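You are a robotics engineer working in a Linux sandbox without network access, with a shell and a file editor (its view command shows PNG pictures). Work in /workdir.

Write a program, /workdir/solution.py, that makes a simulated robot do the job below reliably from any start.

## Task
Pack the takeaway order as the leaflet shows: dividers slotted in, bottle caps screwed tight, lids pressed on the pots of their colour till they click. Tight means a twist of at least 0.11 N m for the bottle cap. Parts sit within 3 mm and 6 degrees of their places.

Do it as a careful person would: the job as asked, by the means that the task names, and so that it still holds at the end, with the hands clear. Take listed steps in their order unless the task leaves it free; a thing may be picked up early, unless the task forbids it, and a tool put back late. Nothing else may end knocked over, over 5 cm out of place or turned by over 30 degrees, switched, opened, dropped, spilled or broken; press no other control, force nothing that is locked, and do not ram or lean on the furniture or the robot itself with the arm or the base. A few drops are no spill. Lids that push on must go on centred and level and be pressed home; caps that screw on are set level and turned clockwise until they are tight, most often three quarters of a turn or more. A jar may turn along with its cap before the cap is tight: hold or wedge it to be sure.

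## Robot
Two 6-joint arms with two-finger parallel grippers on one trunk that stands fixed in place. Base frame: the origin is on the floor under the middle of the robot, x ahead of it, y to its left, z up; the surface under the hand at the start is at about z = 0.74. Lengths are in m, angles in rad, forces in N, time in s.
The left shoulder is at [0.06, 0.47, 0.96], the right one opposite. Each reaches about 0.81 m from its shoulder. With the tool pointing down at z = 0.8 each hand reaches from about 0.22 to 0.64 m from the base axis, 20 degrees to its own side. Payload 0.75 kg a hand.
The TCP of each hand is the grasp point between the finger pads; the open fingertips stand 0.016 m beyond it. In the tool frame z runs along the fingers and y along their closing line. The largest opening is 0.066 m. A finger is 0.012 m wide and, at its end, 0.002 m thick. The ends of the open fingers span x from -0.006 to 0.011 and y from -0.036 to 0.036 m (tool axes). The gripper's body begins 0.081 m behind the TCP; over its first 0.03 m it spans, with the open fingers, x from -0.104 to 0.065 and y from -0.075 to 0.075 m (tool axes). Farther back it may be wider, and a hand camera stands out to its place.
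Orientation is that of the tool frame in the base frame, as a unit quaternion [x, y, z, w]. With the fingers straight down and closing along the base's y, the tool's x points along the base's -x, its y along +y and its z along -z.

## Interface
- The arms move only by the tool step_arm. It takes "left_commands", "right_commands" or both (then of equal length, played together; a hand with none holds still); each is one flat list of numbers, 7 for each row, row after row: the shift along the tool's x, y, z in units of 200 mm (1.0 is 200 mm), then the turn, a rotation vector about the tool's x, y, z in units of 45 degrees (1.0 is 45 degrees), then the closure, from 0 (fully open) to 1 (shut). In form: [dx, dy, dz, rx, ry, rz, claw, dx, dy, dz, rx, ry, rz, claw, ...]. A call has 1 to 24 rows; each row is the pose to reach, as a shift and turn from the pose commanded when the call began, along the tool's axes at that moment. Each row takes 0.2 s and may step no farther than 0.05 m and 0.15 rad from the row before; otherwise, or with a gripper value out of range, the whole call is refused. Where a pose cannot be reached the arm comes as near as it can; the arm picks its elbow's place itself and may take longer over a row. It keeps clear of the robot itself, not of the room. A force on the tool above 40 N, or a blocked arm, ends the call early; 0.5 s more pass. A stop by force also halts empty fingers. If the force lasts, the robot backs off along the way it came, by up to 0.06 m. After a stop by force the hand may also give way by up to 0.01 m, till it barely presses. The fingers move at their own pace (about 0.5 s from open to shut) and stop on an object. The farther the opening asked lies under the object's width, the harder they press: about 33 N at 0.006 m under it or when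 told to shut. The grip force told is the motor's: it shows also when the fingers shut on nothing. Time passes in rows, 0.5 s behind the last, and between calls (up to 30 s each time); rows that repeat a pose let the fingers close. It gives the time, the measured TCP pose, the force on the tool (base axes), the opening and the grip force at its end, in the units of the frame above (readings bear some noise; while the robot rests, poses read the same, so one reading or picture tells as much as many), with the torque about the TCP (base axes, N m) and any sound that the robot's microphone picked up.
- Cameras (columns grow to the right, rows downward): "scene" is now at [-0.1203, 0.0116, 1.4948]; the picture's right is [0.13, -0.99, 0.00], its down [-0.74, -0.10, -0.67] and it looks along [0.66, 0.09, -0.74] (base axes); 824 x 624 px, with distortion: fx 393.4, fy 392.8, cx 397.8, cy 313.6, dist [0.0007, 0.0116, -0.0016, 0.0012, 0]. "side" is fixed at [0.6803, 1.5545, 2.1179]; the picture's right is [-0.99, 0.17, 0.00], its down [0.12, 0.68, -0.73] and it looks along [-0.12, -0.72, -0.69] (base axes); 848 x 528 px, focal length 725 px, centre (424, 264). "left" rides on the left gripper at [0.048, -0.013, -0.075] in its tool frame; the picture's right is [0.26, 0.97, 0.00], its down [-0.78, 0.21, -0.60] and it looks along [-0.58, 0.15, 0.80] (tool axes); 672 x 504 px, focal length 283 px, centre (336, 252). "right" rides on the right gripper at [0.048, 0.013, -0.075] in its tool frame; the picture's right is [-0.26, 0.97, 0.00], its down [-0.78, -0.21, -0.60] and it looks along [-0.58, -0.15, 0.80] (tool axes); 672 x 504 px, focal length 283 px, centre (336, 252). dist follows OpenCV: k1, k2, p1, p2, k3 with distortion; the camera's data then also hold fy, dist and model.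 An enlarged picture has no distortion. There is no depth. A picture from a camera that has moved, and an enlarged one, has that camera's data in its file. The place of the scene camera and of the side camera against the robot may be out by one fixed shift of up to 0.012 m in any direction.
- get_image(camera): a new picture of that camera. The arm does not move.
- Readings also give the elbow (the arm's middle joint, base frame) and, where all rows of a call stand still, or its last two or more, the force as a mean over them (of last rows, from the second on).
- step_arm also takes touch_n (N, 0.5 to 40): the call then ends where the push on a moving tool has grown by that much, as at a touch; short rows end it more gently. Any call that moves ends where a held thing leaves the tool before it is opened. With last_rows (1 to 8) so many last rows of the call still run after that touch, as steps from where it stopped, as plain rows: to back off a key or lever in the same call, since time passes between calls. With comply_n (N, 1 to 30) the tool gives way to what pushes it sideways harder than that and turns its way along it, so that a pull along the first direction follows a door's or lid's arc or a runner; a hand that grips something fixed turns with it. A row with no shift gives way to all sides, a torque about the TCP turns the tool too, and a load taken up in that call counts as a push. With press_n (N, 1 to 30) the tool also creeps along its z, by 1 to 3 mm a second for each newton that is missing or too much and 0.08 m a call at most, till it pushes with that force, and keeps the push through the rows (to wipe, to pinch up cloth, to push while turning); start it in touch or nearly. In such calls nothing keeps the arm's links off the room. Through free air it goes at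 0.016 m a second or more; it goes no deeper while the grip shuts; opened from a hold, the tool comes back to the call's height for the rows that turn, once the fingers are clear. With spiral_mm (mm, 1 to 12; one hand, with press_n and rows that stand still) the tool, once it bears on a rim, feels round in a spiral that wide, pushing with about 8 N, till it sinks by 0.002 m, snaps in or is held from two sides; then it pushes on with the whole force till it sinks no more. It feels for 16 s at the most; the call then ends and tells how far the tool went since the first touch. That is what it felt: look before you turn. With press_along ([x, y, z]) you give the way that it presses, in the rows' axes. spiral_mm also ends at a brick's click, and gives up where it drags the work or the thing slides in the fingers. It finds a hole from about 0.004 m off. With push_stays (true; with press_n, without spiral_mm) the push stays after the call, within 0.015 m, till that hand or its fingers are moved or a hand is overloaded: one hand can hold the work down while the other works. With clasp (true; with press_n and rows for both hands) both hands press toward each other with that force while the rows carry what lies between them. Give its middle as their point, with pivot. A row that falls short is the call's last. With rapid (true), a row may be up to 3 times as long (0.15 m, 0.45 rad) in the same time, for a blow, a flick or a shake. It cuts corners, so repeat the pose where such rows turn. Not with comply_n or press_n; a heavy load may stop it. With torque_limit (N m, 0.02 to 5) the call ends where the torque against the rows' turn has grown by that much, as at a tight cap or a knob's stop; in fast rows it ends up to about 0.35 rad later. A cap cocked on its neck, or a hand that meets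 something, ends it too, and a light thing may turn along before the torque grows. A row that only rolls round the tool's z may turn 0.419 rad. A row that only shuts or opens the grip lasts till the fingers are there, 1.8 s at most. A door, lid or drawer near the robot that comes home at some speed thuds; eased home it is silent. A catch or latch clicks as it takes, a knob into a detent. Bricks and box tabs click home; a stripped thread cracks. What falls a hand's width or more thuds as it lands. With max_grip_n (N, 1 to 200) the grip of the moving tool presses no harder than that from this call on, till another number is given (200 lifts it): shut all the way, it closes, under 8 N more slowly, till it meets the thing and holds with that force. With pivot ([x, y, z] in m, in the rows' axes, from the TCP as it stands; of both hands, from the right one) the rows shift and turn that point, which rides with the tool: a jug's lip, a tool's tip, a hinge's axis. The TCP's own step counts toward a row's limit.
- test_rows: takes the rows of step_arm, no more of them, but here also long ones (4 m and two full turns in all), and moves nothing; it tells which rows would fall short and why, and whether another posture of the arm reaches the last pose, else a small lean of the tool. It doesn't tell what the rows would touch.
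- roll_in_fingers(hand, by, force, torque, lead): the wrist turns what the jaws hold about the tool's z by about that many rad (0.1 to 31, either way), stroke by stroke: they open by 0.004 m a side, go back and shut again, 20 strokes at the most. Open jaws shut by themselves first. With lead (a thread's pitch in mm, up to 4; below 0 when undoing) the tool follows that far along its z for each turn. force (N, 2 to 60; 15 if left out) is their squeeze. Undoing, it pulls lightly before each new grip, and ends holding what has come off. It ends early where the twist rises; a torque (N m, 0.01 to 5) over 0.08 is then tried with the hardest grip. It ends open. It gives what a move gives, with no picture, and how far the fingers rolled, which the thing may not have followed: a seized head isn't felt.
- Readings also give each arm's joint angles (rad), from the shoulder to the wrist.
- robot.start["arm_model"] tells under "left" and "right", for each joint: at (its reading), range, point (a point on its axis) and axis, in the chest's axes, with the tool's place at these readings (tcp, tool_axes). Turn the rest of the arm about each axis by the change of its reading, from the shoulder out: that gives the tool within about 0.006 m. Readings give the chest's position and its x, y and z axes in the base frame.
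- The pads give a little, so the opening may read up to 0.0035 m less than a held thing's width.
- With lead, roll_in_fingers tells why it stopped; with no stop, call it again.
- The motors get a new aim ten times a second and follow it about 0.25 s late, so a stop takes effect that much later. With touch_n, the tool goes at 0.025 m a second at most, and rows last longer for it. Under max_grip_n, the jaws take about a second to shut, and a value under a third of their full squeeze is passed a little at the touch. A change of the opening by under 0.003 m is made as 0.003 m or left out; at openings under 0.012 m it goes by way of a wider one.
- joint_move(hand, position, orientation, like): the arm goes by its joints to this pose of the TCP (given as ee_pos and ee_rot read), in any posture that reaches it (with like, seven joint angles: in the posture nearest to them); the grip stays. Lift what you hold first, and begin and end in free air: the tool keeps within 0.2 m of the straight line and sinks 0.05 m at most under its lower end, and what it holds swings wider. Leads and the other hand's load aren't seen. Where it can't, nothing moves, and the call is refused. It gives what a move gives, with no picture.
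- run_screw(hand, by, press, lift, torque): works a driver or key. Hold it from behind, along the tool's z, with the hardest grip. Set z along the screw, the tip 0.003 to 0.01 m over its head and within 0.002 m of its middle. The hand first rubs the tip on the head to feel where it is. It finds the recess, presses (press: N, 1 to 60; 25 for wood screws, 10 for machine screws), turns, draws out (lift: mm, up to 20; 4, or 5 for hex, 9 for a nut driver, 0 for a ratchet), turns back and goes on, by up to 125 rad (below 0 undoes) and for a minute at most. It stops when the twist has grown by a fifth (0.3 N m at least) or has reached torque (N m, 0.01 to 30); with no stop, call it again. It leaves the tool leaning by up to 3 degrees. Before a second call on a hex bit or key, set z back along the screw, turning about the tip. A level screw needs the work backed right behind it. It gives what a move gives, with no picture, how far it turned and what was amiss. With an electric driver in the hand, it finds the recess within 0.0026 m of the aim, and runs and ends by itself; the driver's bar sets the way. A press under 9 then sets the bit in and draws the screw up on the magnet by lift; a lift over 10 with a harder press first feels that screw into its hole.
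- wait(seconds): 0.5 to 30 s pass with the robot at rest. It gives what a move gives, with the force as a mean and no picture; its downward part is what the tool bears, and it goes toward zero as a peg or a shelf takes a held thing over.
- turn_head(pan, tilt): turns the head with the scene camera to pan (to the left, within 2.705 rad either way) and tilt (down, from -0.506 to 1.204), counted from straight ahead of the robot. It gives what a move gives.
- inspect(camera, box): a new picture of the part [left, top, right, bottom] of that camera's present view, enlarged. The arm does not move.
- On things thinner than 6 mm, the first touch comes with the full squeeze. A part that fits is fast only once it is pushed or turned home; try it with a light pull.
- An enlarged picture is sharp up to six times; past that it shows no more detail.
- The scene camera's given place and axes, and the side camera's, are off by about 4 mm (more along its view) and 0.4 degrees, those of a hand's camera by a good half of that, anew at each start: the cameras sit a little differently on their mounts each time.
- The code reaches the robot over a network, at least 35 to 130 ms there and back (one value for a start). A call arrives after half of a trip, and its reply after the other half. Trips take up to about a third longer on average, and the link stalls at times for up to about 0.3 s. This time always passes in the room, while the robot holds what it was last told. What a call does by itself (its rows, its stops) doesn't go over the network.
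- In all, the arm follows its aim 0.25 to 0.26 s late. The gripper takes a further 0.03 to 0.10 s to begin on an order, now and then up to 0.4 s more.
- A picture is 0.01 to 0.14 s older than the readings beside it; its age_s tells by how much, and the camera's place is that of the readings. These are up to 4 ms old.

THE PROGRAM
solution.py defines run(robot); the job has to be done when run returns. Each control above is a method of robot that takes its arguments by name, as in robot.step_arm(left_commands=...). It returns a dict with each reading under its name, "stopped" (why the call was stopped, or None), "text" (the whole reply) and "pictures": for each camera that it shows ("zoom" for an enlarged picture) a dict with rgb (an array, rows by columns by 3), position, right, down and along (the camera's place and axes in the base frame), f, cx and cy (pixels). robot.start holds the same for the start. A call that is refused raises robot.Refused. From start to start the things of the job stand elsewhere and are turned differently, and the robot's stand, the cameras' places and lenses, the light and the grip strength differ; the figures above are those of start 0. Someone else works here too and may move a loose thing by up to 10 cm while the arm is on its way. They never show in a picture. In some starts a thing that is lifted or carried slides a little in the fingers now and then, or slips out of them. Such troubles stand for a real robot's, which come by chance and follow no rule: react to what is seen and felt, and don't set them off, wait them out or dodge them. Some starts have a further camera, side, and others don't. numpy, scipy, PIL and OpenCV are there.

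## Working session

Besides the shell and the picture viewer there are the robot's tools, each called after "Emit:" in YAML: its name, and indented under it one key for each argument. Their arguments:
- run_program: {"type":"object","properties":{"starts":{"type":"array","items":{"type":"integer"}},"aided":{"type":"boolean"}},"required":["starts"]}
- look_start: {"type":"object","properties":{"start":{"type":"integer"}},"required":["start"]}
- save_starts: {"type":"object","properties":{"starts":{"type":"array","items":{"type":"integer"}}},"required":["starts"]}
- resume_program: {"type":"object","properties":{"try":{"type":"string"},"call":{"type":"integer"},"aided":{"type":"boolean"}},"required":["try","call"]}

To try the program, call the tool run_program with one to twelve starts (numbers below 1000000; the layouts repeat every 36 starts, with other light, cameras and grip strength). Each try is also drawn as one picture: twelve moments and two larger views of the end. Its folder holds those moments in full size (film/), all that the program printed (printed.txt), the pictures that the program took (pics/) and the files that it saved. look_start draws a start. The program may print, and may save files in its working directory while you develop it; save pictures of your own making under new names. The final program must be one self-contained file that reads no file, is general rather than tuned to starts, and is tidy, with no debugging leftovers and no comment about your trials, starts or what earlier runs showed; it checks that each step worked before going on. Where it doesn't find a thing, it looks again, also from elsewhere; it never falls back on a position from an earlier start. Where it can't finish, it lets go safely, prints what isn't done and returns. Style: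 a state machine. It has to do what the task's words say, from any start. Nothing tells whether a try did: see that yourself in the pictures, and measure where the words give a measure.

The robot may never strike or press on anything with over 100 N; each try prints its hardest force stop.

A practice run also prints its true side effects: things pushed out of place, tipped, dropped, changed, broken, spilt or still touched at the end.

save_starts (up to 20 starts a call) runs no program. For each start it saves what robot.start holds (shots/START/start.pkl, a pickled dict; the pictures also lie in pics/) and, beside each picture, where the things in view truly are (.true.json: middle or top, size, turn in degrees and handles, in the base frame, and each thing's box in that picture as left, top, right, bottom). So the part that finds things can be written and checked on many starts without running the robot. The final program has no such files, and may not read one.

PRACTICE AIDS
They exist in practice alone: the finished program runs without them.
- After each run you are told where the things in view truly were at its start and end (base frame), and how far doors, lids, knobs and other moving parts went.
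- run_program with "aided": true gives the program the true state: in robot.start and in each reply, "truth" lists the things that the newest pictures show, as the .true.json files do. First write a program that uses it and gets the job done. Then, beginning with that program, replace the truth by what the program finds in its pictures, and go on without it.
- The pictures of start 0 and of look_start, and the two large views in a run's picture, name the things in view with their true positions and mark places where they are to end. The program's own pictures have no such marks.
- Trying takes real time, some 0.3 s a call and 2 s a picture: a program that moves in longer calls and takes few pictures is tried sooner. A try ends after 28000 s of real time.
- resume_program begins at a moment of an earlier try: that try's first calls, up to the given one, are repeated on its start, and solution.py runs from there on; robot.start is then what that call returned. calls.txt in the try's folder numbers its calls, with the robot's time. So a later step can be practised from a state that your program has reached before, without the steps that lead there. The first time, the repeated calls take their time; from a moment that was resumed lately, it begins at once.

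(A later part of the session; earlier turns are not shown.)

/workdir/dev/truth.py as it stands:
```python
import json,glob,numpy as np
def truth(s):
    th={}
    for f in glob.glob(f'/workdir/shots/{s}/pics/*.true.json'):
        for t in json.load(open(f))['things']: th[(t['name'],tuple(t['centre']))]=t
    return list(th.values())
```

```bash
cd /workdir; cut -c1-230 runs/020_start6/notes.txt; cut -c1-230 runs/020_start9/notes.txt | grep -v "APPROACH\|GRIP\|CARRY\|RELEASE"
```

```text
   8   10.3 SURVEY
   8   10.3 ARRANGE
   8   10.3 CHOOSE red lid BRING right span 0 cost 1.5 lean 0 off 0 
  13   24.0 APPROACH red lid  fit 115/130
  19   29.1 GRIP red lid open 57.7 inhand [-1.7 -0.1  0.6 -0.1 -0.8  0. ] fit 116/130
  24   35.7 CARRY red lid err [-2.  -0.2 15.  -0.1  0.4  0.8] fit 121/121
  26   37.4    settle True 2 [-0.6 -0.8 13.8]
  28   38.2   h 9 [0.5 0.4 9.1] [1.3 0.  4.3] None [('relish ', [0.419, -0.339, 0.766], 0, [0.74, 0.792]), ('red pot', [0.419, -0.338, 0.798], 0, [0.793, 0.803])]
  30   39.1   h 8 [-0.9  0.7  6.4] [-4.6 -1.1  2.8] None [('relish ', [0.419, -0.339, 0.766], 0, [0.74, 0.792]), ('red pot', [0.418, -0.339, 0.796], 0, [0.791, 0.801])]
  32   40.0   h 7 [-0.2  0.6  7.8] [10.7  4.5 -4.9] None [('relish ', [0.419, -0.339, 0.766], 0, [0.74, 0.792]), ('red pot', [0.419, -0.339, 0.798], 0, [0.793, 0.803])]
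  34   41.4   h 6 [-0.4 -0.8  5.4] [1.8 0.2 4.4] None [('relish ', [0.419, -0.339, 0.766], 0, [0.74, 0.792]), ('red pot', [0.419, -0.34, 0.795], 0, [0.79, 0.8])]
  36   42.4   h 5 [-0.4 -0.7  5.3] [-0.4 -0.1  3.7] None [('relish ', [0.419, -0.339, 0.766], 0, [0.74, 0.792]), ('red pot', [0.419, -0.34, 0.795], 0, [0.79, 0.8])]
  36   42.4 SET red lid err [-0.4 -0.7  5.3  0.1  0.1 -0.1] fit 121/121
  39   45.0   released [None, None] [('relish ', [0.419, -0.339, 0.766], 0, [0.74, 0.792]), ('red pot', [0.419, -0.339, 0.791], 0, [0.786, 0.796])]
  39   45.0 RELEASE red lid  fit 121/121
  40   45.0 CHECK red lid err [ 0.1 -0.   1.3 -0.1 -0.3 -0. ] fit 129/130
  40   45.0 CHOOSE red lid PRESS right span 0 cost 5.9 lean 0 off 0 
  42   46.7 APPROACH red lid  fit 130/130
  45   50.8   touch [-1.   1.5  0.1] [1.4 1.3 6. ] None
  47   51.5   press 3 [-0.6  1.5 -0.3] [ 4.9  3.  12. ] None [('relish ', [0.419, -0.339, 0.766], 0, [0.74, 0.792]), ('red pot', [0.419, -0.339, 0.791], 0, [0.786, 0.796])]
  49   52.4   press 6 [-0.5  1.3 -0.2] [-5.6 -0.8 12. ] None [('relish ', [0.419, -0.339, 0.766], 0, [0.74, 0.792]), ('red pot', [0.419, -0.339, 0.791], 0, [0.786, 0.796])]
  51   53.3   press 9 [-0.5  1.2 -0.3] [-3.4  1.  15.9] None [('relish ', [0.419, -0.339, 0.766], 0, [0.74, 0.792]), ('red pot', [0.419, -0.339, 0.791], 0, [0.786, 0.796])]
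  53   54.2   press 12 [-0.4  1.1 -0.3] [ 2.8  3.1 17.9] None [('relish ', [0.419, -0.339, 0.766], 0, [0.74, 0.792]), ('red pot', [0.42, -0.339, 0.791], 0, [0.786, 0.796])]
  55   55.0   press 15 [-0.5  1.  -0.3] [-1.9  1.4 17.8] None [('relish ', [0.419, -0.339, 0.766], 0, [0.74, 0.792]), ('red pot', [0.42, -0.339, 0.791], 0, [0.786, 0.796])]
  57   55.9   press 18 [-1.1  0.8 -1.3] [-5.3 -0.3 19.6] snap [('relish ', [0.419, -0.339, 0.766], 0, [0.74, 0.792]), ('red pot', [0.419, -0.339, 0.79], 0, [0.785, 0.795])]
  58   57.2 PRESS red lid err [ 0.   0.1  1.4 -0.1 -0.3 -0. ] fit 130/130
  61   59.2   released [None, None] [('relish ', [0.419, -0.339, 0.766], 0, [0.74, 0.792]), ('red pot', [0.419, -0.339, 0.79], 0, [0.785, 0.795])]
  61   59.2 RELEASE red lid  fit 130/130
  62   59.2 CHECK red lid err [-0.  -0.1  1.  -0.2 -0.3 -0. ] fit 91/92
  62   59.2 CHOOSE yellow lid BRING right span 0 cost 2.1 lean 15 off 0 
  64   62.2 APPROACH yellow lid  fit 124/130
  70   67.3 GRIP yellow lid open 57.4 inhand [-0.6 -0.   0.5  0.   0.6  0. ] fit 120/130
  74   72.2 CARRY yellow lid err [ 1.5 -0.5 17.2 -0.2 -0.1 -0.6] fit 14/55
  80   77.8    settle False 6 [ 0.7  0.  11.8]
  82   78.6   h 9 [ 0.3 -0.8  9.9] [-5.  -2.9  2.2] None 
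  84   79.5   h 8 [-0.9 -0.1  7. ] [-11.   -8.1   2.7] None 
  86   80.4   h 7 [-0.4  1.   5. ] [17.3 10.  -4.1] None 
  88   81.5   h 6 [ 0.6 -0.4  7.8] [-2.5 -1.9 -6.5] None 
  90   82.3   h 5 [ 1.3 -0.2  8.2] [3.5 2.2 4.3] None 
  92   83.2   h 4 [-0.1  0.   3.4] [9.1 3.5 4.8] None 
  94   84.8   h 3 [-0.9  0.5  3.6] [-15.2  -7.9   2.1] None 
  96   86.2   h 2 [0.5 0.2 3.3] [-10.2  -6.6   6.3] None 
  98   87.1   h 1 [0.6 0.2 3.3] [-7.6 -3.9  6. ] None 
 100   88.0   h 0 [0.8 0.1 3.3] [-12.2  -6.5   8.3] None 
 102   88.9   h -1 [1.6 0.  3.3] [-8.6 -5.7  9.6] None 
 104   89.8   h -2 [ 3.4 -0.2  3.2] [-6.  -4.1 11.7] None 
 106   90.8   h -3 [ 3.2 -0.3  3.2] [-3.5 -2.8 11.7] None 
 106   90.8 SET yellow lid err [ 3.2 -0.3  3.2 -0.3 -0.8  0. ] fit 14/55
 109   93.1   released [None, None] 
 109   93.1 RELEASE yellow lid  fit 14/55
 110   93.1 CHECK yellow lid err [ 0.7 -0.2 -1.2  0.2  0.3 -0. ] fit 82/84
 110   93.1 CHOOSE yellow lid PRESS right span 0 cost 15.5 lean 15 off 0 
 113   96.1 APPROACH yellow lid  fit 100/103
 116   99.8   touch [ 1.4 -0.2  1.4] [0.6 0.3 4.8] None
 118  100.8   press 3 [-0.2 -0.7  0.5] [-13.6  -8.3   6.3] None 
 120  101.6   press 6 [-0.5 -0.8  0.2] [-14.   -7.4   9.1] None 
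 122  102.5   press 9 [-0.3 -0.8  0. ] [ 3.1  2.  14.9] None 
 124  103.4   press 12 [-0.1 -0.6 -0. ] [10.6  5.7 18.1] None 
 126  104.3   press 15 [-0.2 -0.9 -0.6] [-5.9 -4.6 18.9] snap 
 127  105.9 PRESS yellow lid err [ 0.7 -0.1 -1.3  0.1  0.2  7.6] fit 100/103
 130  107.9   released [None, None] 
 130  107.9 RELEASE yellow lid  fit 100/103
 131  107.9 CHECK yellow lid err [ 0.5 -0.1 -1.   0.1 -0.   7.5] fit 89/91
 131  107.9 CHOOSE green lid BRING right span 0 cost 15.4 lean 43 off 0 
 135  112.0 APPROACH green lid  fit 128/130
 145  120.3 GRIP green lid open 57.0 inhand [ 2.1 -0.1 -0.9  0.2 -0.3 -0. ] fit 67/86
 150  126.3 CARRY green lid err [ 0.1 -1.1 16.3 -0.4 -0.3  0.5] fit 77/84
 151  127.5    settle True 1 [-0.4 -0.2 11.1]
 153  128.3   h 9 [-0.3  1.1  8.6] [-8.5 -2.3  3.7] None 
 155  129.1   h 8 [-0.2  1.1  7.8] [-9.1 -1.9  3.3] None 
 157  130.0   h 7 [-0.3  0.7  6.2] [-5.9 -2.3  4.1] None 
 159  130.9   h 6 [-0.2  0.3  5.6] [-8.4 -3.   4.6] None 
 161  131.8   h 5 [0.1 0.3 4.9] [-9.4 -1.7  4.7] None 
 163  132.9   h 4 [ 0.2 -0.8  4.8] [-6.2 -1.1  4. ] None 
 165  133.8   h 3 [ 0.2 -1.6  4.3] [ 2.1 -0.2  3.9] None 
 165  133.8 SET green lid err [ 0.2 -1.6  4.3  0.  -0.1 -0.4] fit 77/84
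 168  136.5   released [None, None] 
 168  136.5 RELEASE green lid  fit 77/84
 169  136.5 CHECK green lid err [-0.1 -0.3  0.5  0.3 -0.3  0.1] fit 89/91
 169  136.5 CHOOSE green lid PRESS right span 0 cost 8.4 lean 0 off 0 
 171  140.9 APPROACH green lid  fit 93/95
 175  145.0   touch [ 0.7 -0.   0.2] [2.8 2.  7.1] None
 177  145.8   press 3 [ 1.  -0.1 -0.1] [ 6.5  3.5 10.6] None 
 179  146.7   press 6 [ 1.1 -0.  -0.1] [ 1.   0.5 11.9] None 
 181  147.6   press 9 [ 1.1 -0.  -0.1] [ 1.8  1.7 14.4] None 
 183  148.4   press 12 [ 1.  -0.2 -0.1] [-3.  -1.4 15.2] None 
 185  149.6   press 15 [ 0.7 -0.3 -0.1] [ 8.7  5.5 20.3] None 
 187  150.5   press 18 [ 0.2 -0.7  0.1] [-4.5 -4.  19.3] None 
 189  151.3   press 21 [ 0.1 -0.8  0.1] [ 0.3 -0.2 21.5] None 
 191  152.2   press 24 [ 0.1 -1.  -1. ] [ 1.9  0.7 22.9] snap 
 192  153.9 PRESS green lid err [ 0.1 -0.6  0.8  0.3 -0.1 45. ] fit 93/95
 195  155.9   released [None, None] 
 195  155.9 RELEASE green lid  fit 93/95
 196  155.9 CHECK green lid err [-0.2 -0.7  0.7  0.2 -0.1 45. ] fit 101/104
 196  155.9 CHOOSE green lid PRESS right span 0 cost 8.4 lean 0 off 0 
 197  161.4 REVIEW green lid  fit 101/104
   9   10.9 SURVEY
   9   10.9 ARRANGE
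   9   10.9 CHOOSE red lid BRING right span 0 cost 1.6 lean 8 off 0 
  25   36.9    settle True 1 [ 0.1 -0.  12.9]
  27   37.7   h 9 [-0.6 -0.2  7.9] [1.8 0.3 4.7] None [('relish ', [0.505, -0.323, 0.766], 0, [0.74, 0.792]), ('red pot', [0.505, -0.323, 0.798], 0, [0.792, 0.803])]
  29   38.8   h 8 [-1.4  0.3  5.7] [-6.2 -1.4  2.8] None [('relish ', [0.505, -0.323, 0.766], 0, [0.74, 0.792]), ('red pot', [0.504, -0.323, 0.796], 0, [0.791, 0.801])]
  31   39.7   h 7 [-1.1 -1.   5.9] [ 0.1  0.  -6.9] None [('relish ', [0.505, -0.323, 0.766], 0, [0.74, 0.792]), ('red pot', [0.504, -0.324, 0.796], 0, [0.791, 0.801])]
  33   40.6   h 6 [ 0.6 -0.2  5.2] [-9.9 -4.1  2.9] None [('relish ', [0.505, -0.323, 0.766], 0, [0.74, 0.792]), ('red pot', [0.506, -0.323, 0.795], 1, [0.79, 0.8])]
  35   41.5   h 5 [-0.7  0.3  4.1] [-8.4 -3.8  1.4] None [('relish ', [0.505, -0.323, 0.766], 0, [0.74, 0.792]), ('red pot', [0.504, -0.323, 0.794], 1, [0.789, 0.8])]
  35   41.5 SET red lid err [-0.7  0.3  4.1 -0.   0.1  0.1] fit 101/103
  38   43.9   released [None, None] [('relish ', [0.505, -0.323, 0.766], 0, [0.74, 0.792]), ('red pot', [0.505, -0.323, 0.791], 0, [0.786, 0.796])]
  39   43.9 CHECK red lid err [-0.2  0.1  0.9  0.  -0.6 -0. ] fit 106/107
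  39   43.9 CHOOSE red lid PRESS right span 0 cost 7.2 lean 0 off 0 
  44   49.5   touch [2.  1.1 0. ] [2.3 0.1 4.6] None
  46   50.3   press 3 [ 0.9  0.9 -0.1] [ 0.2 -0.8  5.9] None [('relish ', [0.504, -0.323, 0.766], 0, [0.74, 0.792]), ('red pot', [0.504, -0.323, 0.791], 0, [0.786, 0.796])]
  48   51.2   press 6 [ 0.4  0.7 -0.4] [-0.7  0.   8.3] None [('relish ', [0.504, -0.324, 0.766], 0, [0.74, 0.792]), ('red pot', [0.503, -0.324, 0.791], 0, [0.786, 0.796])]
  50   52.1   press 9 [ 0.2  0.6 -0.6] [ 5.6  0.9 12.3] None [('relish ', [0.503, -0.324, 0.766], 0, [0.74, 0.792]), ('red pot', [0.503, -0.324, 0.791], 0, [0.786, 0.796])]
  52   53.1   press 12 [ 0.3  0.5 -0.7] [ 4.7  1.7 14.9] None [('relish ', [0.503, -0.324, 0.766], 0, [0.74, 0.792]), ('red pot', [0.503, -0.324, 0.791], 0, [0.786, 0.796])]
  54   54.0   press 15 [ 0.1  0.5 -0.9] [ 8.7  4.3 18. ] None [('relish ', [0.503, -0.324, 0.766], 0, [0.74, 0.792]), ('red pot', [0.503, -0.324, 0.791], 0, [0.786, 0.796])]
  56   54.9   press 18 [-0.   0.2 -0.8] [10.5  2.9 19.9] None [('relish ', [0.503, -0.324, 0.766], 0, [0.74, 0.792]), ('red pot', [0.503, -0.324, 0.791], 0, [0.786, 0.796])]
  58   55.9   press 21 [-0.3  0.3 -1.6] [ 8.1  2.7 21.5] snap [('relish ', [0.503, -0.324, 0.766], 0, [0.74, 0.792]), ('red pot', [0.502, -0.324, 0.79], 0, [0.785, 0.795])]
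  59   57.6 PRESS red lid err [-0.2  0.1  0.9 -0.1 -0.8 -7.5] fit 117/119
  62   59.6   released [None, None] [('relish ', [0.503, -0.324, 0.766], 0, [0.74, 0.792]), ('red pot', [0.503, -0.324, 0.79], 0, [0.785, 0.795])]
  63   59.6 CHECK red lid err [-0.3  0.2  1.  -0.1 -0.8 -7.6] fit 108/108
  63   59.6 CHOOSE yellow lid BRING right span 0 cost 4.1 lean 29 off 0 
  78   78.2    settle True 1 [ 0.1  0.5 11.8]
  80   79.0   h 9 [-1.   1.5  8. ] [-21.2  -9.7   2.4] None 
  82   79.9   h 8 [0.9 0.3 8.3] [-18.1  -7.2   2.7] None 
  84   81.0   h 7 [ 1.2 -1.4  6.9] [21.1 10.1 -4. ] None 
  86   82.0   h 6 [-0.5  0.7  5.4] [ 9.2  4.9 -4. ] None 
  88   82.9   h 5 [1.1 0.8 5. ] [-18.3  -9.1   3. ] None 
  90   84.3   h 4 [ 1.7 -1.   5.7] [17.5  7.3 -3.1] None 
  92   85.3   h 3 [0.2 0.7 3.1] [-0.2 -0.6 -4.4] None 
  94   86.2   h 2 [-0.1  1.5  1. ] [-7.9 -3.6  5.3] None 
  96   87.1   h 1 [0.  1.2 1. ] [23.8 11.5 -5.6] None 
  98   88.1   h 0 [-0.   0.3  1. ] [ 3.1  2.6 -4.3] None 
 100   89.0   h -1 [0.7 0.4 0.5] [3.6 2.2 4.5] None 
 102   89.9   h -2 [ 1.5  0.4 -0.1] [15.2  5.8  5.9] None 
 104   91.0   h -3 [1.  0.5 0.1] [-18.6  -8.    5.2] None 
 104   91.0 SET yellow lid err [ 1.   0.5  0.1  0.1 -0.4 -0.1] fit 81/89
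 107   93.6   released ['snap', None] 
 108   93.6 CHECK yellow lid err [ 0.5  0.1 -0.3 -0.   0.1 -0. ] fit 94/94
 108   93.6 CHOOSE yellow lid PRESS right span 0 cost 13.3 lean 29 off 0 
 115  101.6   touch [3.8 0.3 6.5] [-1.5 -0.9  3.4] None
 117  102.6   press 3 [-1.1 -1.4  0.9] [-0.1 -1.1  4. ] None 
 119  103.7   press 6 [-0.6 -1.4  0.4] [ 1.6  0.8 11.3] None 
 121  104.7   press 9 [-0.2 -1.1  0.5] [ 8.   3.2 14.1] None 
 123  105.7   press 12 [-0.1 -1.2  0.3] [-1.8 -1.5 16.8] None 
 125  106.6   press 15 [-0.3 -1.2  0.3] [-8.1 -3.9 17.4] None 
 127  107.5   press 18 [-0.2 -1.2  0.1] [ 1.9  0.6 22.3] None 
 129  108.4   press 21 [-0.2 -1.1 -0.3] [ 2.4  0.  25.9] None 
 131  109.4   press 24 [-0.3 -1.3 -0.4] [ 1.8 -0.2 29.5] None 
 133  110.6   press 27 [-0.7 -1.5  1.1] [-11.9  -5.1   0. ] None 
 134  111.5 PRESS yellow lid err [ 0.5  0.  -0.4  0.   0.  -0. ] fit 96/96
 137  113.5   released [None, None] 
 138  113.5 CHECK yellow lid err [ 0.5  0.  -0.3 -0.   0.  -0. ] fit 94/95
 138  113.5 CHOOSE green lid BRING right span 0 cost 4.4 lean 36 off 0 
 157  134.6    settle True 4 [ 0.2  0.4 12.9]
 159  135.4   h 9 [ 1.9 -0.2 13.1] [16.4 16.1 -4. ] None 
 161  136.3   h 8 [1.3 0.9 7.3] [-4.4 -5.4  1.2] None 
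 163  137.2   h 7 [-0.4 -0.2  4.3] [16.2 18.4 -6.7] None 
 165  138.2   h 6 [-1.  -0.3  3.8] [16.4 14.7 -6.9] None 
 167  139.1   h 5 [0.2 0.4 5. ] [ 5.1  4.6 -5.7] None 
 169  140.0   h 4 [-0.1  0.6  4.9] [-4.3 -3.4  1.5] None 
 171  141.0   h 3 [0.2 0.6 5. ] [-6.9 -6.7  2.9] None 
 171  141.0 SET green lid err [ 0.2  0.6  5.   0.1 -0.2 -0.1] fit 29/34
 174  143.3   released [None, None] 
 175  143.3 CHECK green lid err [-0.3 -0.1  0.5 -0.1 -0.6 -0.1] fit 58/61
 175  143.3 CHOOSE green lid PRESS right span 0 cost 11.0 lean 36 off 0 
 180  149.5   touch [ 1.2 -0.8  1.2] [3.1 2.4 3.7] None
 182  150.5   press 3 [ 0.9 -0.8 -0. ] [10.6  9.9  5.3] None 
 184  151.6   press 6 [ 0.4 -1.  -0.2] [10.7  8.2  8.5] None 
 186  152.7   press 9 [-1.2 -1.9 -0.5] [-0.5 -1.5 12.8] None 
 188  153.9   press 12 [-1.9 -2.3 -0.5] [-4.6 -4.7 14.9] None 
 190  155.1   press 15 [-1.6 -2.2 -0.8] [ 4.9  5.4 21. ] None 
 192  156.2   press 18 [-1.3 -1.8 -1.8] [-11.7 -12.6  23.2] snap 
 193  158.5 PRESS green lid err [-0.3 -0.1  0.6 -0.1 -0.5 -7.5] fit 67/67
 196  160.5   released [None, None] 
 197  160.5 CHECK green lid err [-0.3 -0.1  0.6 -0.1 -0.5 -7.5] fit 51/69
 197  160.5 CHOOSE green lid PRESS right span 0 cost 11.0 lean 36 off 0 
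 199  169.0 REVIEW green lid  fit 51/69
```

```bash
cd /workdir; cat src/50_belief.py; grep -n "^class \|^def \|^    def " src/30_vision.py src/10_geometry.py src/40_kinematics.py | cut -c1-150; sed -n '/^class Fit/,/^def colour_match/p' src/30_vision.py
```

```text
# ------------------------------------------------------------------------------------------------------ belief

def sigmas(across, up, tilt, yaw):
    """Standard deviations of a twist, from millimetres and degrees."""
    return np.array([across * MM, across * MM, up * MM, tilt * DEG, tilt * DEG, yaw * DEG])


class Filter:
    """Error-state Kalman filter over blocks of six values."""

    def __init__(self):
        self.cov = np.zeros((0, 0))
        self.blocks = []

    def add(self, block, sigma):
        block.span = slice(len(self.cov), len(self.cov) + 6)
        self.blocks.append(block)
        self.cov = np.pad(self.cov, (0, 6))
        self.loosen(block, sigma)

    def loosen(self, block, sigma, keep=1.0):
        """Adds uncertainty to a block, of which only the share `keep` is remembered."""
        self.cov[block.span] *= keep
        self.cov[:, block.span] *= keep
        self.cov[block.span, block.span] += np.diag(np.square(sigma))

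    def update(self, A, weight, pull):
        cross = self.cov @ A.T
        gain = cross @ inv(np.eye(6) + weight @ A @ cross)
        self.cov -= gain @ weight @ cross.T
        self.cov = (self.cov + self.cov.T) / 2
        change = gain @ pull
        for block in self.blocks:
            block.nudge(change[block.span])


class JointError:
    """By how much an arm's joints truly stand beyond their readings."""

    def __init__(self, belief, sigma):
        self.value = np.zeros(6)
        belief.add(self, sigma)

    def nudge(self, change):
        self.value = self.value + change


class Frame:
    """An uncertain pose, in the base frame or in that of a parent that carries it."""

    def __init__(self, belief, local, sigma, parent=None):
        self.belief, self.local, self.parent = belief, local, parent
        belief.add(self, sigma)

    def nudge(self, change):
        self.local = self.local @ from_twist(change)

    @property
    def pose(self):
        return self.local if self.parent is None else self.parent.pose @ self.local

    @property
    def position(self):
        return self.pose[:3, 3]

    def sensitivity(self):
        """How the filter's values move this frame, as twists in the base frame."""
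        J = np.zeros((6, len(self.belief.cov))) if self.parent is None else self.parent.sensitivity()
        J[:, self.span] = adjoint(self.pose)
        return J

    def sensitivity_from(self, other):
        """How they move it against another frame, as twists in its own frame."""
        return adjoint(inv(self.pose)) @ (self.sensitivity() - (0 if other is None else other.sensitivity()))

    def doubt(self, other):
        A = self.sensitivity_from(other)
        return A @ self.belief.cov @ A.T

    def attach(self, parent):
        """Hands the frame over to another parent without moving it."""
        A, cov = self.sensitivity_from(parent), self.belief.cov
        cov[self.span] = A @ cov
        cov[:, self.span] = cov @ A.T
        self.local, self.parent = (self.pose if parent is None else inv(parent.pose) @ self.pose), parent

    def reset(self, parent, local, sigma):
        self.parent, self.local = parent, local
        self.belief.loosen(self, sigma, 0.0)

    def loosen(self, sigma):
        self.belief.loosen(self, sigma)

    @property
    def carried_by(self):
        return self.parent.carried_by if isinstance(self.parent, Frame) else self.parent


class Thing(Frame):
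    def __init__(self, belief, kind):
        super().__init__(belief, np.eye(4), sigmas(1, 1, 1, 1))
        self.kind, self.shape = kind, SHAPES[kind]
        self.found = False          # whether its pose on its parent can be trusted
        self.slot = None            # its place in the carrier, once it is there
        self.fit = None             # how it showed in the latest picture that should have shown it

    @property
    def known(self):
        return self.found and (not isinstance(self.parent, Thing) or self.parent.known)

    def rides_on(self, other):
        return self.parent is other or isinstance(self.parent, Thing) and self.parent.rides_on(other)


class Camera(Frame):
    def __init__(self, belief, name, local, sigma, parent=None):
        super().__init__(belief, local, sigma, parent)
        self.name = name
        self.lens = self.grey = None
src/30_vision.py:5:class View:
src/30_vision.py:8:    def __init__(self, picture, grey):
src/30_vision.py:14:    def project(self, X):
src/30_vision.py:17:    def contains(self, pixels, border=3):
src/30_vision.py:20:    def look_up(self, image, X):
src/30_vision.py:26:    def channel(self, which):
src/30_vision.py:36:    def shows(self, colour, scale):
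src/30_vision.py:54:    def covered(self, bodies, margin):
src/30_vision.py:65:    def slopes(self, channel, pixels, normals, reach):
src/30_vision.py:74:    def edge_maps(self, channel, low, high, slack):
src/30_vision.py:90:def clip_to_front(X, near=15 * MM):
src/30_vision.py:98:def sample(image, pixels):
src/30_vision.py:103:def outline_samples(view, M, points, bands):
src/30_vision.py:123:def visible_samples(view, shape, M, screens):
src/30_vision.py:137:class Edges:
src/30_vision.py:140:    def __init__(self, view, group, M):
src/30_vision.py:159:    def __len__(self):
src/30_vision.py:162:    def spread(self, cov):
src/30_vision.py:166:    def offsets(self, view, reach):
src/30_vision.py:183:class Fit:
src/30_vision.py:192:    def share(self):
src/30_vision.py:196:    def good(self):
src/30_vision.py:200:    def absent(self):
src/30_vision.py:204:    def merit(self):
src/30_vision.py:208:def guess_twists(view, edges, M, cov, rng):
src/30_vision.py:220:    def rate(twists):
src/30_vision.py:241:def refine(view, group, M, cov, twist, reach):
src/30_vision.py:265:def fit_group(view, group, M, cov, rng):
src/30_vision.py:281:def colour_match(view, shape, poses, verdict):
src/10_geometry.py:24:def turn(axis, angle):
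src/10_geometry.py:36:def pose(R=np.eye(3), p=(0, 0, 0)):
src/10_geometry.py:43:def shift(x=0.0, y=0.0, z=0.0):
src/10_geometry.py:47:def upright(p, yaw=0.0):
src/10_geometry.py:51:def spin(yaw):
src/10_geometry.py:55:def level(M):
src/10_geometry.py:59:def yaw_of(M):
src/10_geometry.py:63:def lean_of(M):
src/10_geometry.py:67:def wrap(angle, period=2 * np.pi):
src/10_geometry.py:71:def from_twist(x):
src/10_geometry.py:75:def to_twist(M):
src/10_geometry.py:79:def adjoint(M):
src/10_geometry.py:84:def carry(M, X):
src/10_geometry.py:92:def box(xs, ys, zs):
src/10_geometry.py:97:def rings(profile, count=24):
src/10_geometry.py:103:def skin(corners, spacing):
src/10_geometry.py:116:class Body:
src/10_geometry.py:119:    def __init__(self, *parts):
src/10_geometry.py:129:    def distance(self, X, far=0.03):
src/10_geometry.py:138:    def hides(self, eye, X, behind=False):
src/40_kinematics.py:33:def shoulder(side):
src/40_kinematics.py:37:def link_poses(side, q):
src/40_kinematics.py:50:def forward(side, q):
src/40_kinematics.py:54:def inverse(side, tools):
src/40_kinematics.py:68:def pointing(heading, lean):
src/40_kinematics.py:73:def heading_of(tool):
class Fit:
    twist: np.ndarray           # from the expected pose to the fitted one
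    weight: np.ndarray          # information that the picture holds on the twist
    pull: np.ndarray            # weight times the twist that the picture alone would give
    expected: int               # edge samples that should show
    matched: int                # those of them that do
    surprise: float             # squared Mahalanobis length of the twist

    @property
    def share(self):
        return self.matched / max(self.expected, 1)

    @property
    def good(self):
        return self.share > 0.55 and self.matched >= 12 and self.surprise < 30

    @property
    def absent(self):
        return self.share < 0.35 and self.expected >= 30

    @property
    def merit(self):
        return self.matched / (self.expected + 10) - 0.004 * self.surprise


def guess_twists(view, edges, M, cov, rng):
    """A few poses within the uncertainty at which the picture shows many of the shape's edges, and their slack."""
    spread = edges.spread(cov)
    slack = int(np.clip(spread / 4, 2, 7))
    pick = np.unique(np.linspace(0, len(edges) - 1, 150).astype(int))
    points, channels = edges.points[pick], edges.channels[pick]
    bins = np.round(np.arctan2(*edges.normals[pick].T[::-1]) / (np.pi / 4)).astype(int) % 8
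    low = np.maximum(edges.pixels.min(0) - 4 * spread - 12, 0).astype(int)
    high = np.minimum(edges.pixels.max(0) + 4 * spread + 12, view.size).astype(int)
    maps = {c: view.edge_maps(c, low, high, slack) for c in np.unique(channels)}
    root, precision = np.linalg.cholesky(cov), inv(cov)

    def rate(twists):
        pixels = view.project(carry(M @ from_twist(twists), points))
        inside = np.all((pixels >= low) & (pixels < high), -1)
        x, y = np.moveaxis(np.clip(pixels - low, 0, high - low - 1).astype(int), -1, 0)
        total = sum((m[bins[channels == c], y[:, channels == c], x[:, channels == c]] * inside[:, channels == c]).sum(1)
                    for c, m in maps.items())
        return total / len(pick) - 0.004 * np.einsum('ni,ij,nj->n', twists, precision, twists)

    twists = 1.3 * rng.standard_normal((int(np.clip(12 * spread ** 2, 200, 2500)), 6)) @ root.T
    for scale in (0.3, 0.12):
        best = twists[np.argsort(-rate(twists))[:25]]
        twists = np.r_[best, np.repeat(best, 16, 0) + scale * rng.standard_normal((400, 6)) @ root.T]
    guesses = []
    for twist in twists[np.argsort(-rate(twists))]:
        if all(np.abs(edges.rates @ (twist - other)).mean() > slack for other in guesses):
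            guesses.append(twist)
        if len(guesses) == 3:
            break
    return guesses, slack


def refine(view, group, M, cov, twist, reach):
    """Robust least squares on the edges, with an unknown common bias of the edges as a seventh value."""
    prior = np.zeros((7, 7))
    prior[:6, :6], prior[6, 6] = inv(cov), 1 / 0.3 ** 2
    reaches = [r for r in (reach, reach / 2) if r > 2.2] + [2.0, 1.5]
    for reach in reaches:
        edges = Edges(view, group, M @ from_twist(twist))
        offsets = edges.offsets(view, reach)
        ok = np.isfinite(offsets)
        if ok.sum() < 8:
            return Fit(twist, np.zeros((6, 6)), np.zeros(6), len(edges), 0, 0.0)
        J, offsets = np.c_[edges.rates, edges.channels != ANY][ok], offsets[ok]
        step = np.zeros(7)
        for scale in np.array([0.8, 0.5, 0.35, 0.3]) * reach:
            w = min(1, 50 / ok.sum()) / (0.3 * reach) ** 2 / (1 + ((offsets - J @ step) / scale) ** 2) ** 2
            H, g = J.T * w @ J, J.T * w @ offsets
            step = np.linalg.solve(H + prior, g - prior[:, :6] @ twist)
        start, twist = twist, to_twist(from_twist(twist) @ from_twist(step[:6]))
    share = H[:6, 6] / (H[6, 6] + prior[6, 6])
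    weight = H[:6, :6] - np.outer(share, H[6, :6])
    return Fit(twist, weight, g[:6] - share * g[6] + weight @ start, len(edges),
               int((np.abs(offsets - J @ step) < 0.9).sum()), twist @ prior[:6, :6] @ twist)


def fit_group(view, group, M, cov, rng):
    """Fits a group near its expected pose M in the camera's frame. None if too little of it should show."""
    edges = Edges(view, group, M)
    if len(edges) < 16:
        return None
    if len(group) == 1 and group[0][0].round:
        cov = cov * np.outer(*[[1, 1, 1, 1, 1, 0]] * 2)
    cov = cov + np.diag([0.1 * MM] * 3 + [0.05 * DEG] * 3) ** 2
    spread = edges.spread(cov)
    fits = [refine(view, group, M, cov, np.zeros(6), min(1 + 1.5 * spread, 8))]
    if spread > 1.2 and fits[0].share < (0.8 if spread < 6 else 0.92):
        guesses, slack = guess_twists(view, edges, M, cov, rng)
        fits += [refine(view, group, M, cov, guess, 1.5 * slack + 1) for guess in guesses]
    return max(fits, key=lambda fit: fit.merit)


def colour_match(view, shape, poses, verdict):
```

```bash
cd /workdir; cat src/40_kinematics.py; cat /tmp/p2.py | head -60
```

```text
# -------------------------------------------------------------------------------------------------- kinematics

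SIDES = {'left': 1, 'right': -1}
UPPER_ARM = np.array([0.06, 0.0, 0.3])
FOREARM = 0.3
HAND = 0.2
OPENING = 66 * MM
JOINT_LOW = np.array([-3.0, -1.75, 0.56, -2.9, 0.25, -2.9])
JOINT_HIGH = np.array([3.0, 1.17, 2.9, 2.9, 2.1, 2.9])
WRIST_TO_TOOL = np.array([[0, 0, 1], [0, 1, 0], [-1, 0, 0.0]])
CAMERA_MOUNTS = {'left': [0.0479, -0.0126, -0.0755, -0.5432, -0.4187, 1.2648],
                 'right': [0.0479, 0.0128, -0.0757, -0.4477, -0.5833, 1.7590]}

# One finger, from its tip's inner face outwards, and the rest of the hand, in the tool's frame.
FINGERTIP = np.array([[-1.4, 0, 16], [8.6, 0, 16], [8.6, 1.6, 16], [-1.4, 1.6, 16], [-22.1, 5.6, -42],
                      [15.6, 5.3, -42], [20.1, 27.4, -42], [-23.5, 27.4, -42]]) * MM
KNUCKLE = np.concatenate([FINGERTIP[4:], box((-28, 31), (6.5, 29), (-52, -59)), box((-24, 24), (7, 30), (-82, -83))])
PALM = (box((-30, 28), (-76, 76), (-81, -104)), box((-42, 42), (-20, 20), (-92, -106)),
        box((-26, 26), (-26, 26), (-104, -215)), box((-116, -58), (-23, 23), (-84, -142)),
        box((-60, -20), (-14, 14), (-108, -142)))
FINGER_SHAPES = {s: Shape(Body(FINGERTIP * [1, s, 1]), 'dark', ((FINGERTIP * [1, s, 1], ((-30, 20, DARK),)),))
                 for s in (1, -1)}
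FINGER_BODIES = {s: Body(FINGERTIP * [1, s, 1], KNUCKLE * [1, s, 1]) for s in (1, -1)}
LENS_HOUSING = box((-11, 11), (-11, 11), (-25, -3))
FOREARM_BODY = Body(box((-30, 200), (-22, 22), (-22, 22)), box((200, 320), (-34, 34), (-30, 30)))
PLATFORM = Body(box((-300, 177), (-625, 625), (740, 835)),
                *[rings([(70, 830), (70, 990)], 12) + [0.06, 0.47 * s, 0] for s in (1, -1)])
UPPER_ARM_BODY = Body(box((-25, 25), (-30, 30), (-30, 300)), box((-25, 90), (-40, 40), (240, 330)))


def shoulder(side):
    return np.array([0.06, 0.47 * side, 0.96])


def link_poses(side, q):
    """Poses of upper arm, forearm and tool, and the joints' axes and points on them, from the shoulder."""
    R1 = turn(2, -side * q[0]) @ turn(1, q[1])
    R2 = R1 @ turn(1, q[2] - np.pi / 2)
    R3 = R2 @ turn(0, -side * q[3])
    R5 = R3 @ turn(1, q[4]) @ turn(0, -side * q[5])
    p0, elbow = np.zeros(3), R1 @ UPPER_ARM
    wrist = elbow + FOREARM * R2[:, 0]
    axes = np.array([[0, 0, -side], R1[:, 1], R1[:, 1], -side * R2[:, 0], R3[:, 1], -side * R5[:, 0]])
    tool = pose(R5 @ WRIST_TO_TOOL, wrist + HAND * R5[:, 0])
    return pose(R1, p0), pose(R3, elbow), tool, axes, np.array([p0, p0, elbow, wrist, wrist, wrist])


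def forward(side, q):
    return link_poses(side, q)[2]


def inverse(side, tools):
    """Joint angles, elbow up and wrist bent down, for a tool pose or a stack of them."""
    w = tools[..., :3, 3] - HAND * tools[..., :3, 2]
    upper, kink = norm(UPPER_ARM), np.arctan2(UPPER_ARM[0], UPPER_ARM[2])
    bend = np.arccos(np.clip(((w ** 2).sum(-1) - upper ** 2 - FOREARM ** 2) / (2 * upper * FOREARM), -1, 1))
    heading = np.arctan2(w[..., 1], w[..., 0])
    q1 = (np.arctan2(np.hypot(w[..., 0], w[..., 1]), w[..., 2]) - kink
          - np.arctan2(FOREARM * np.sin(bend), upper + FOREARM * np.cos(bend)))
    forearm = turn(2, heading) @ turn(1, q1 + bend + kink - np.pi / 2)
    M = np.swapaxes(forearm, -1, -2) @ tools[..., :3, :3] @ WRIST_TO_TOOL.T
    return np.stack([-side * heading, q1, bend + kink, -side * np.arctan2(M[..., 1, 0], -M[..., 2, 0]),
                     np.arccos(np.clip(M[..., 0, 0], -1, 1)), -side * np.arctan2(M[..., 0, 1], M[..., 0, 2])], -1)


def pointing(heading, lean):
    """A tool that points down, leaning towards the heading, and closes along a level line."""
    return turn(2, heading) @ turn(1, -np.asarray(lean)) @ np.diag([-1.0, 1.0, -1.0])


def heading_of(tool):
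    return np.arctan2(-tool[..., 0, 1], tool[..., 1, 1])
exec(open('/workdir/dev/lib.py').read())
exec(open('/workdir/dev/truth.py').read())
exec(open('/workdir/dev/harness.py').read())
class Fake:
    def __init__(s,n): s.start=pickle.load(open(f'/workdir/shots/{n}/start.pkl','rb'))
for n in map(int,sys.argv[1:]):
    job=Job(Fake(n)); w=job.world
    for t in w.things: t.found=False; t.parent=None
    tr=truth(n); seed(w,tr)
    t0=time.time()
    for t in w.things[3:]:
        if not t.known: t.reset(None,upright([.5,-.3+.07*w.rng.uniform(-1,1),TABLE]),ON_TABLE); t.found=True
    job.arrange(); out=[]
    thaw(freeze(job),w.robot)
    while True:
        try:
            if job.choose() is not State.APPROACH: break
        except Trouble as e: out.append(str(e)); break
        m=job.move; a=m.arm; g=GRIPS[m.thing.kind]
        a.opening=(g.width+g.spare)*MM; goal=shift(z=g.rise)@m.source@m.grasp
        p=find_path(a,goal,np.zeros((0,3)),w.obstacles()); a.reading=a.joints_for(goal)
        m.thing.reset(a,inv(m.grasp),ON_TABLE); goal=shift(z=job.entry())@m.target@m.grasp
        p2=find_path(a,goal,carry(m.thing.local,m.thing.shape.skin),w.obstacles()); a.reading=a.joints_for(goal)
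        out.append('%s%s:%s%.0f@%.0f%s%s'%(m.thing.kind[:2],m.thing.kind[-1],a.name[0],m.cost,lean_of(m.grasp@pose(turn(0,np.pi)))/DEG,'' if m.slot else 'R','!' if p is None or p2 is None else ''))
        m.thing.reset(m.onto,m.place,ON_TABLE)
        if m.slot: m.slot.thing,m.thing.slot,m.slot.done=m.thing,m.slot,True
        if len(out)>30: break
    print(n,'%.0fs'%(time.time()-t0),' '.join(out))
```

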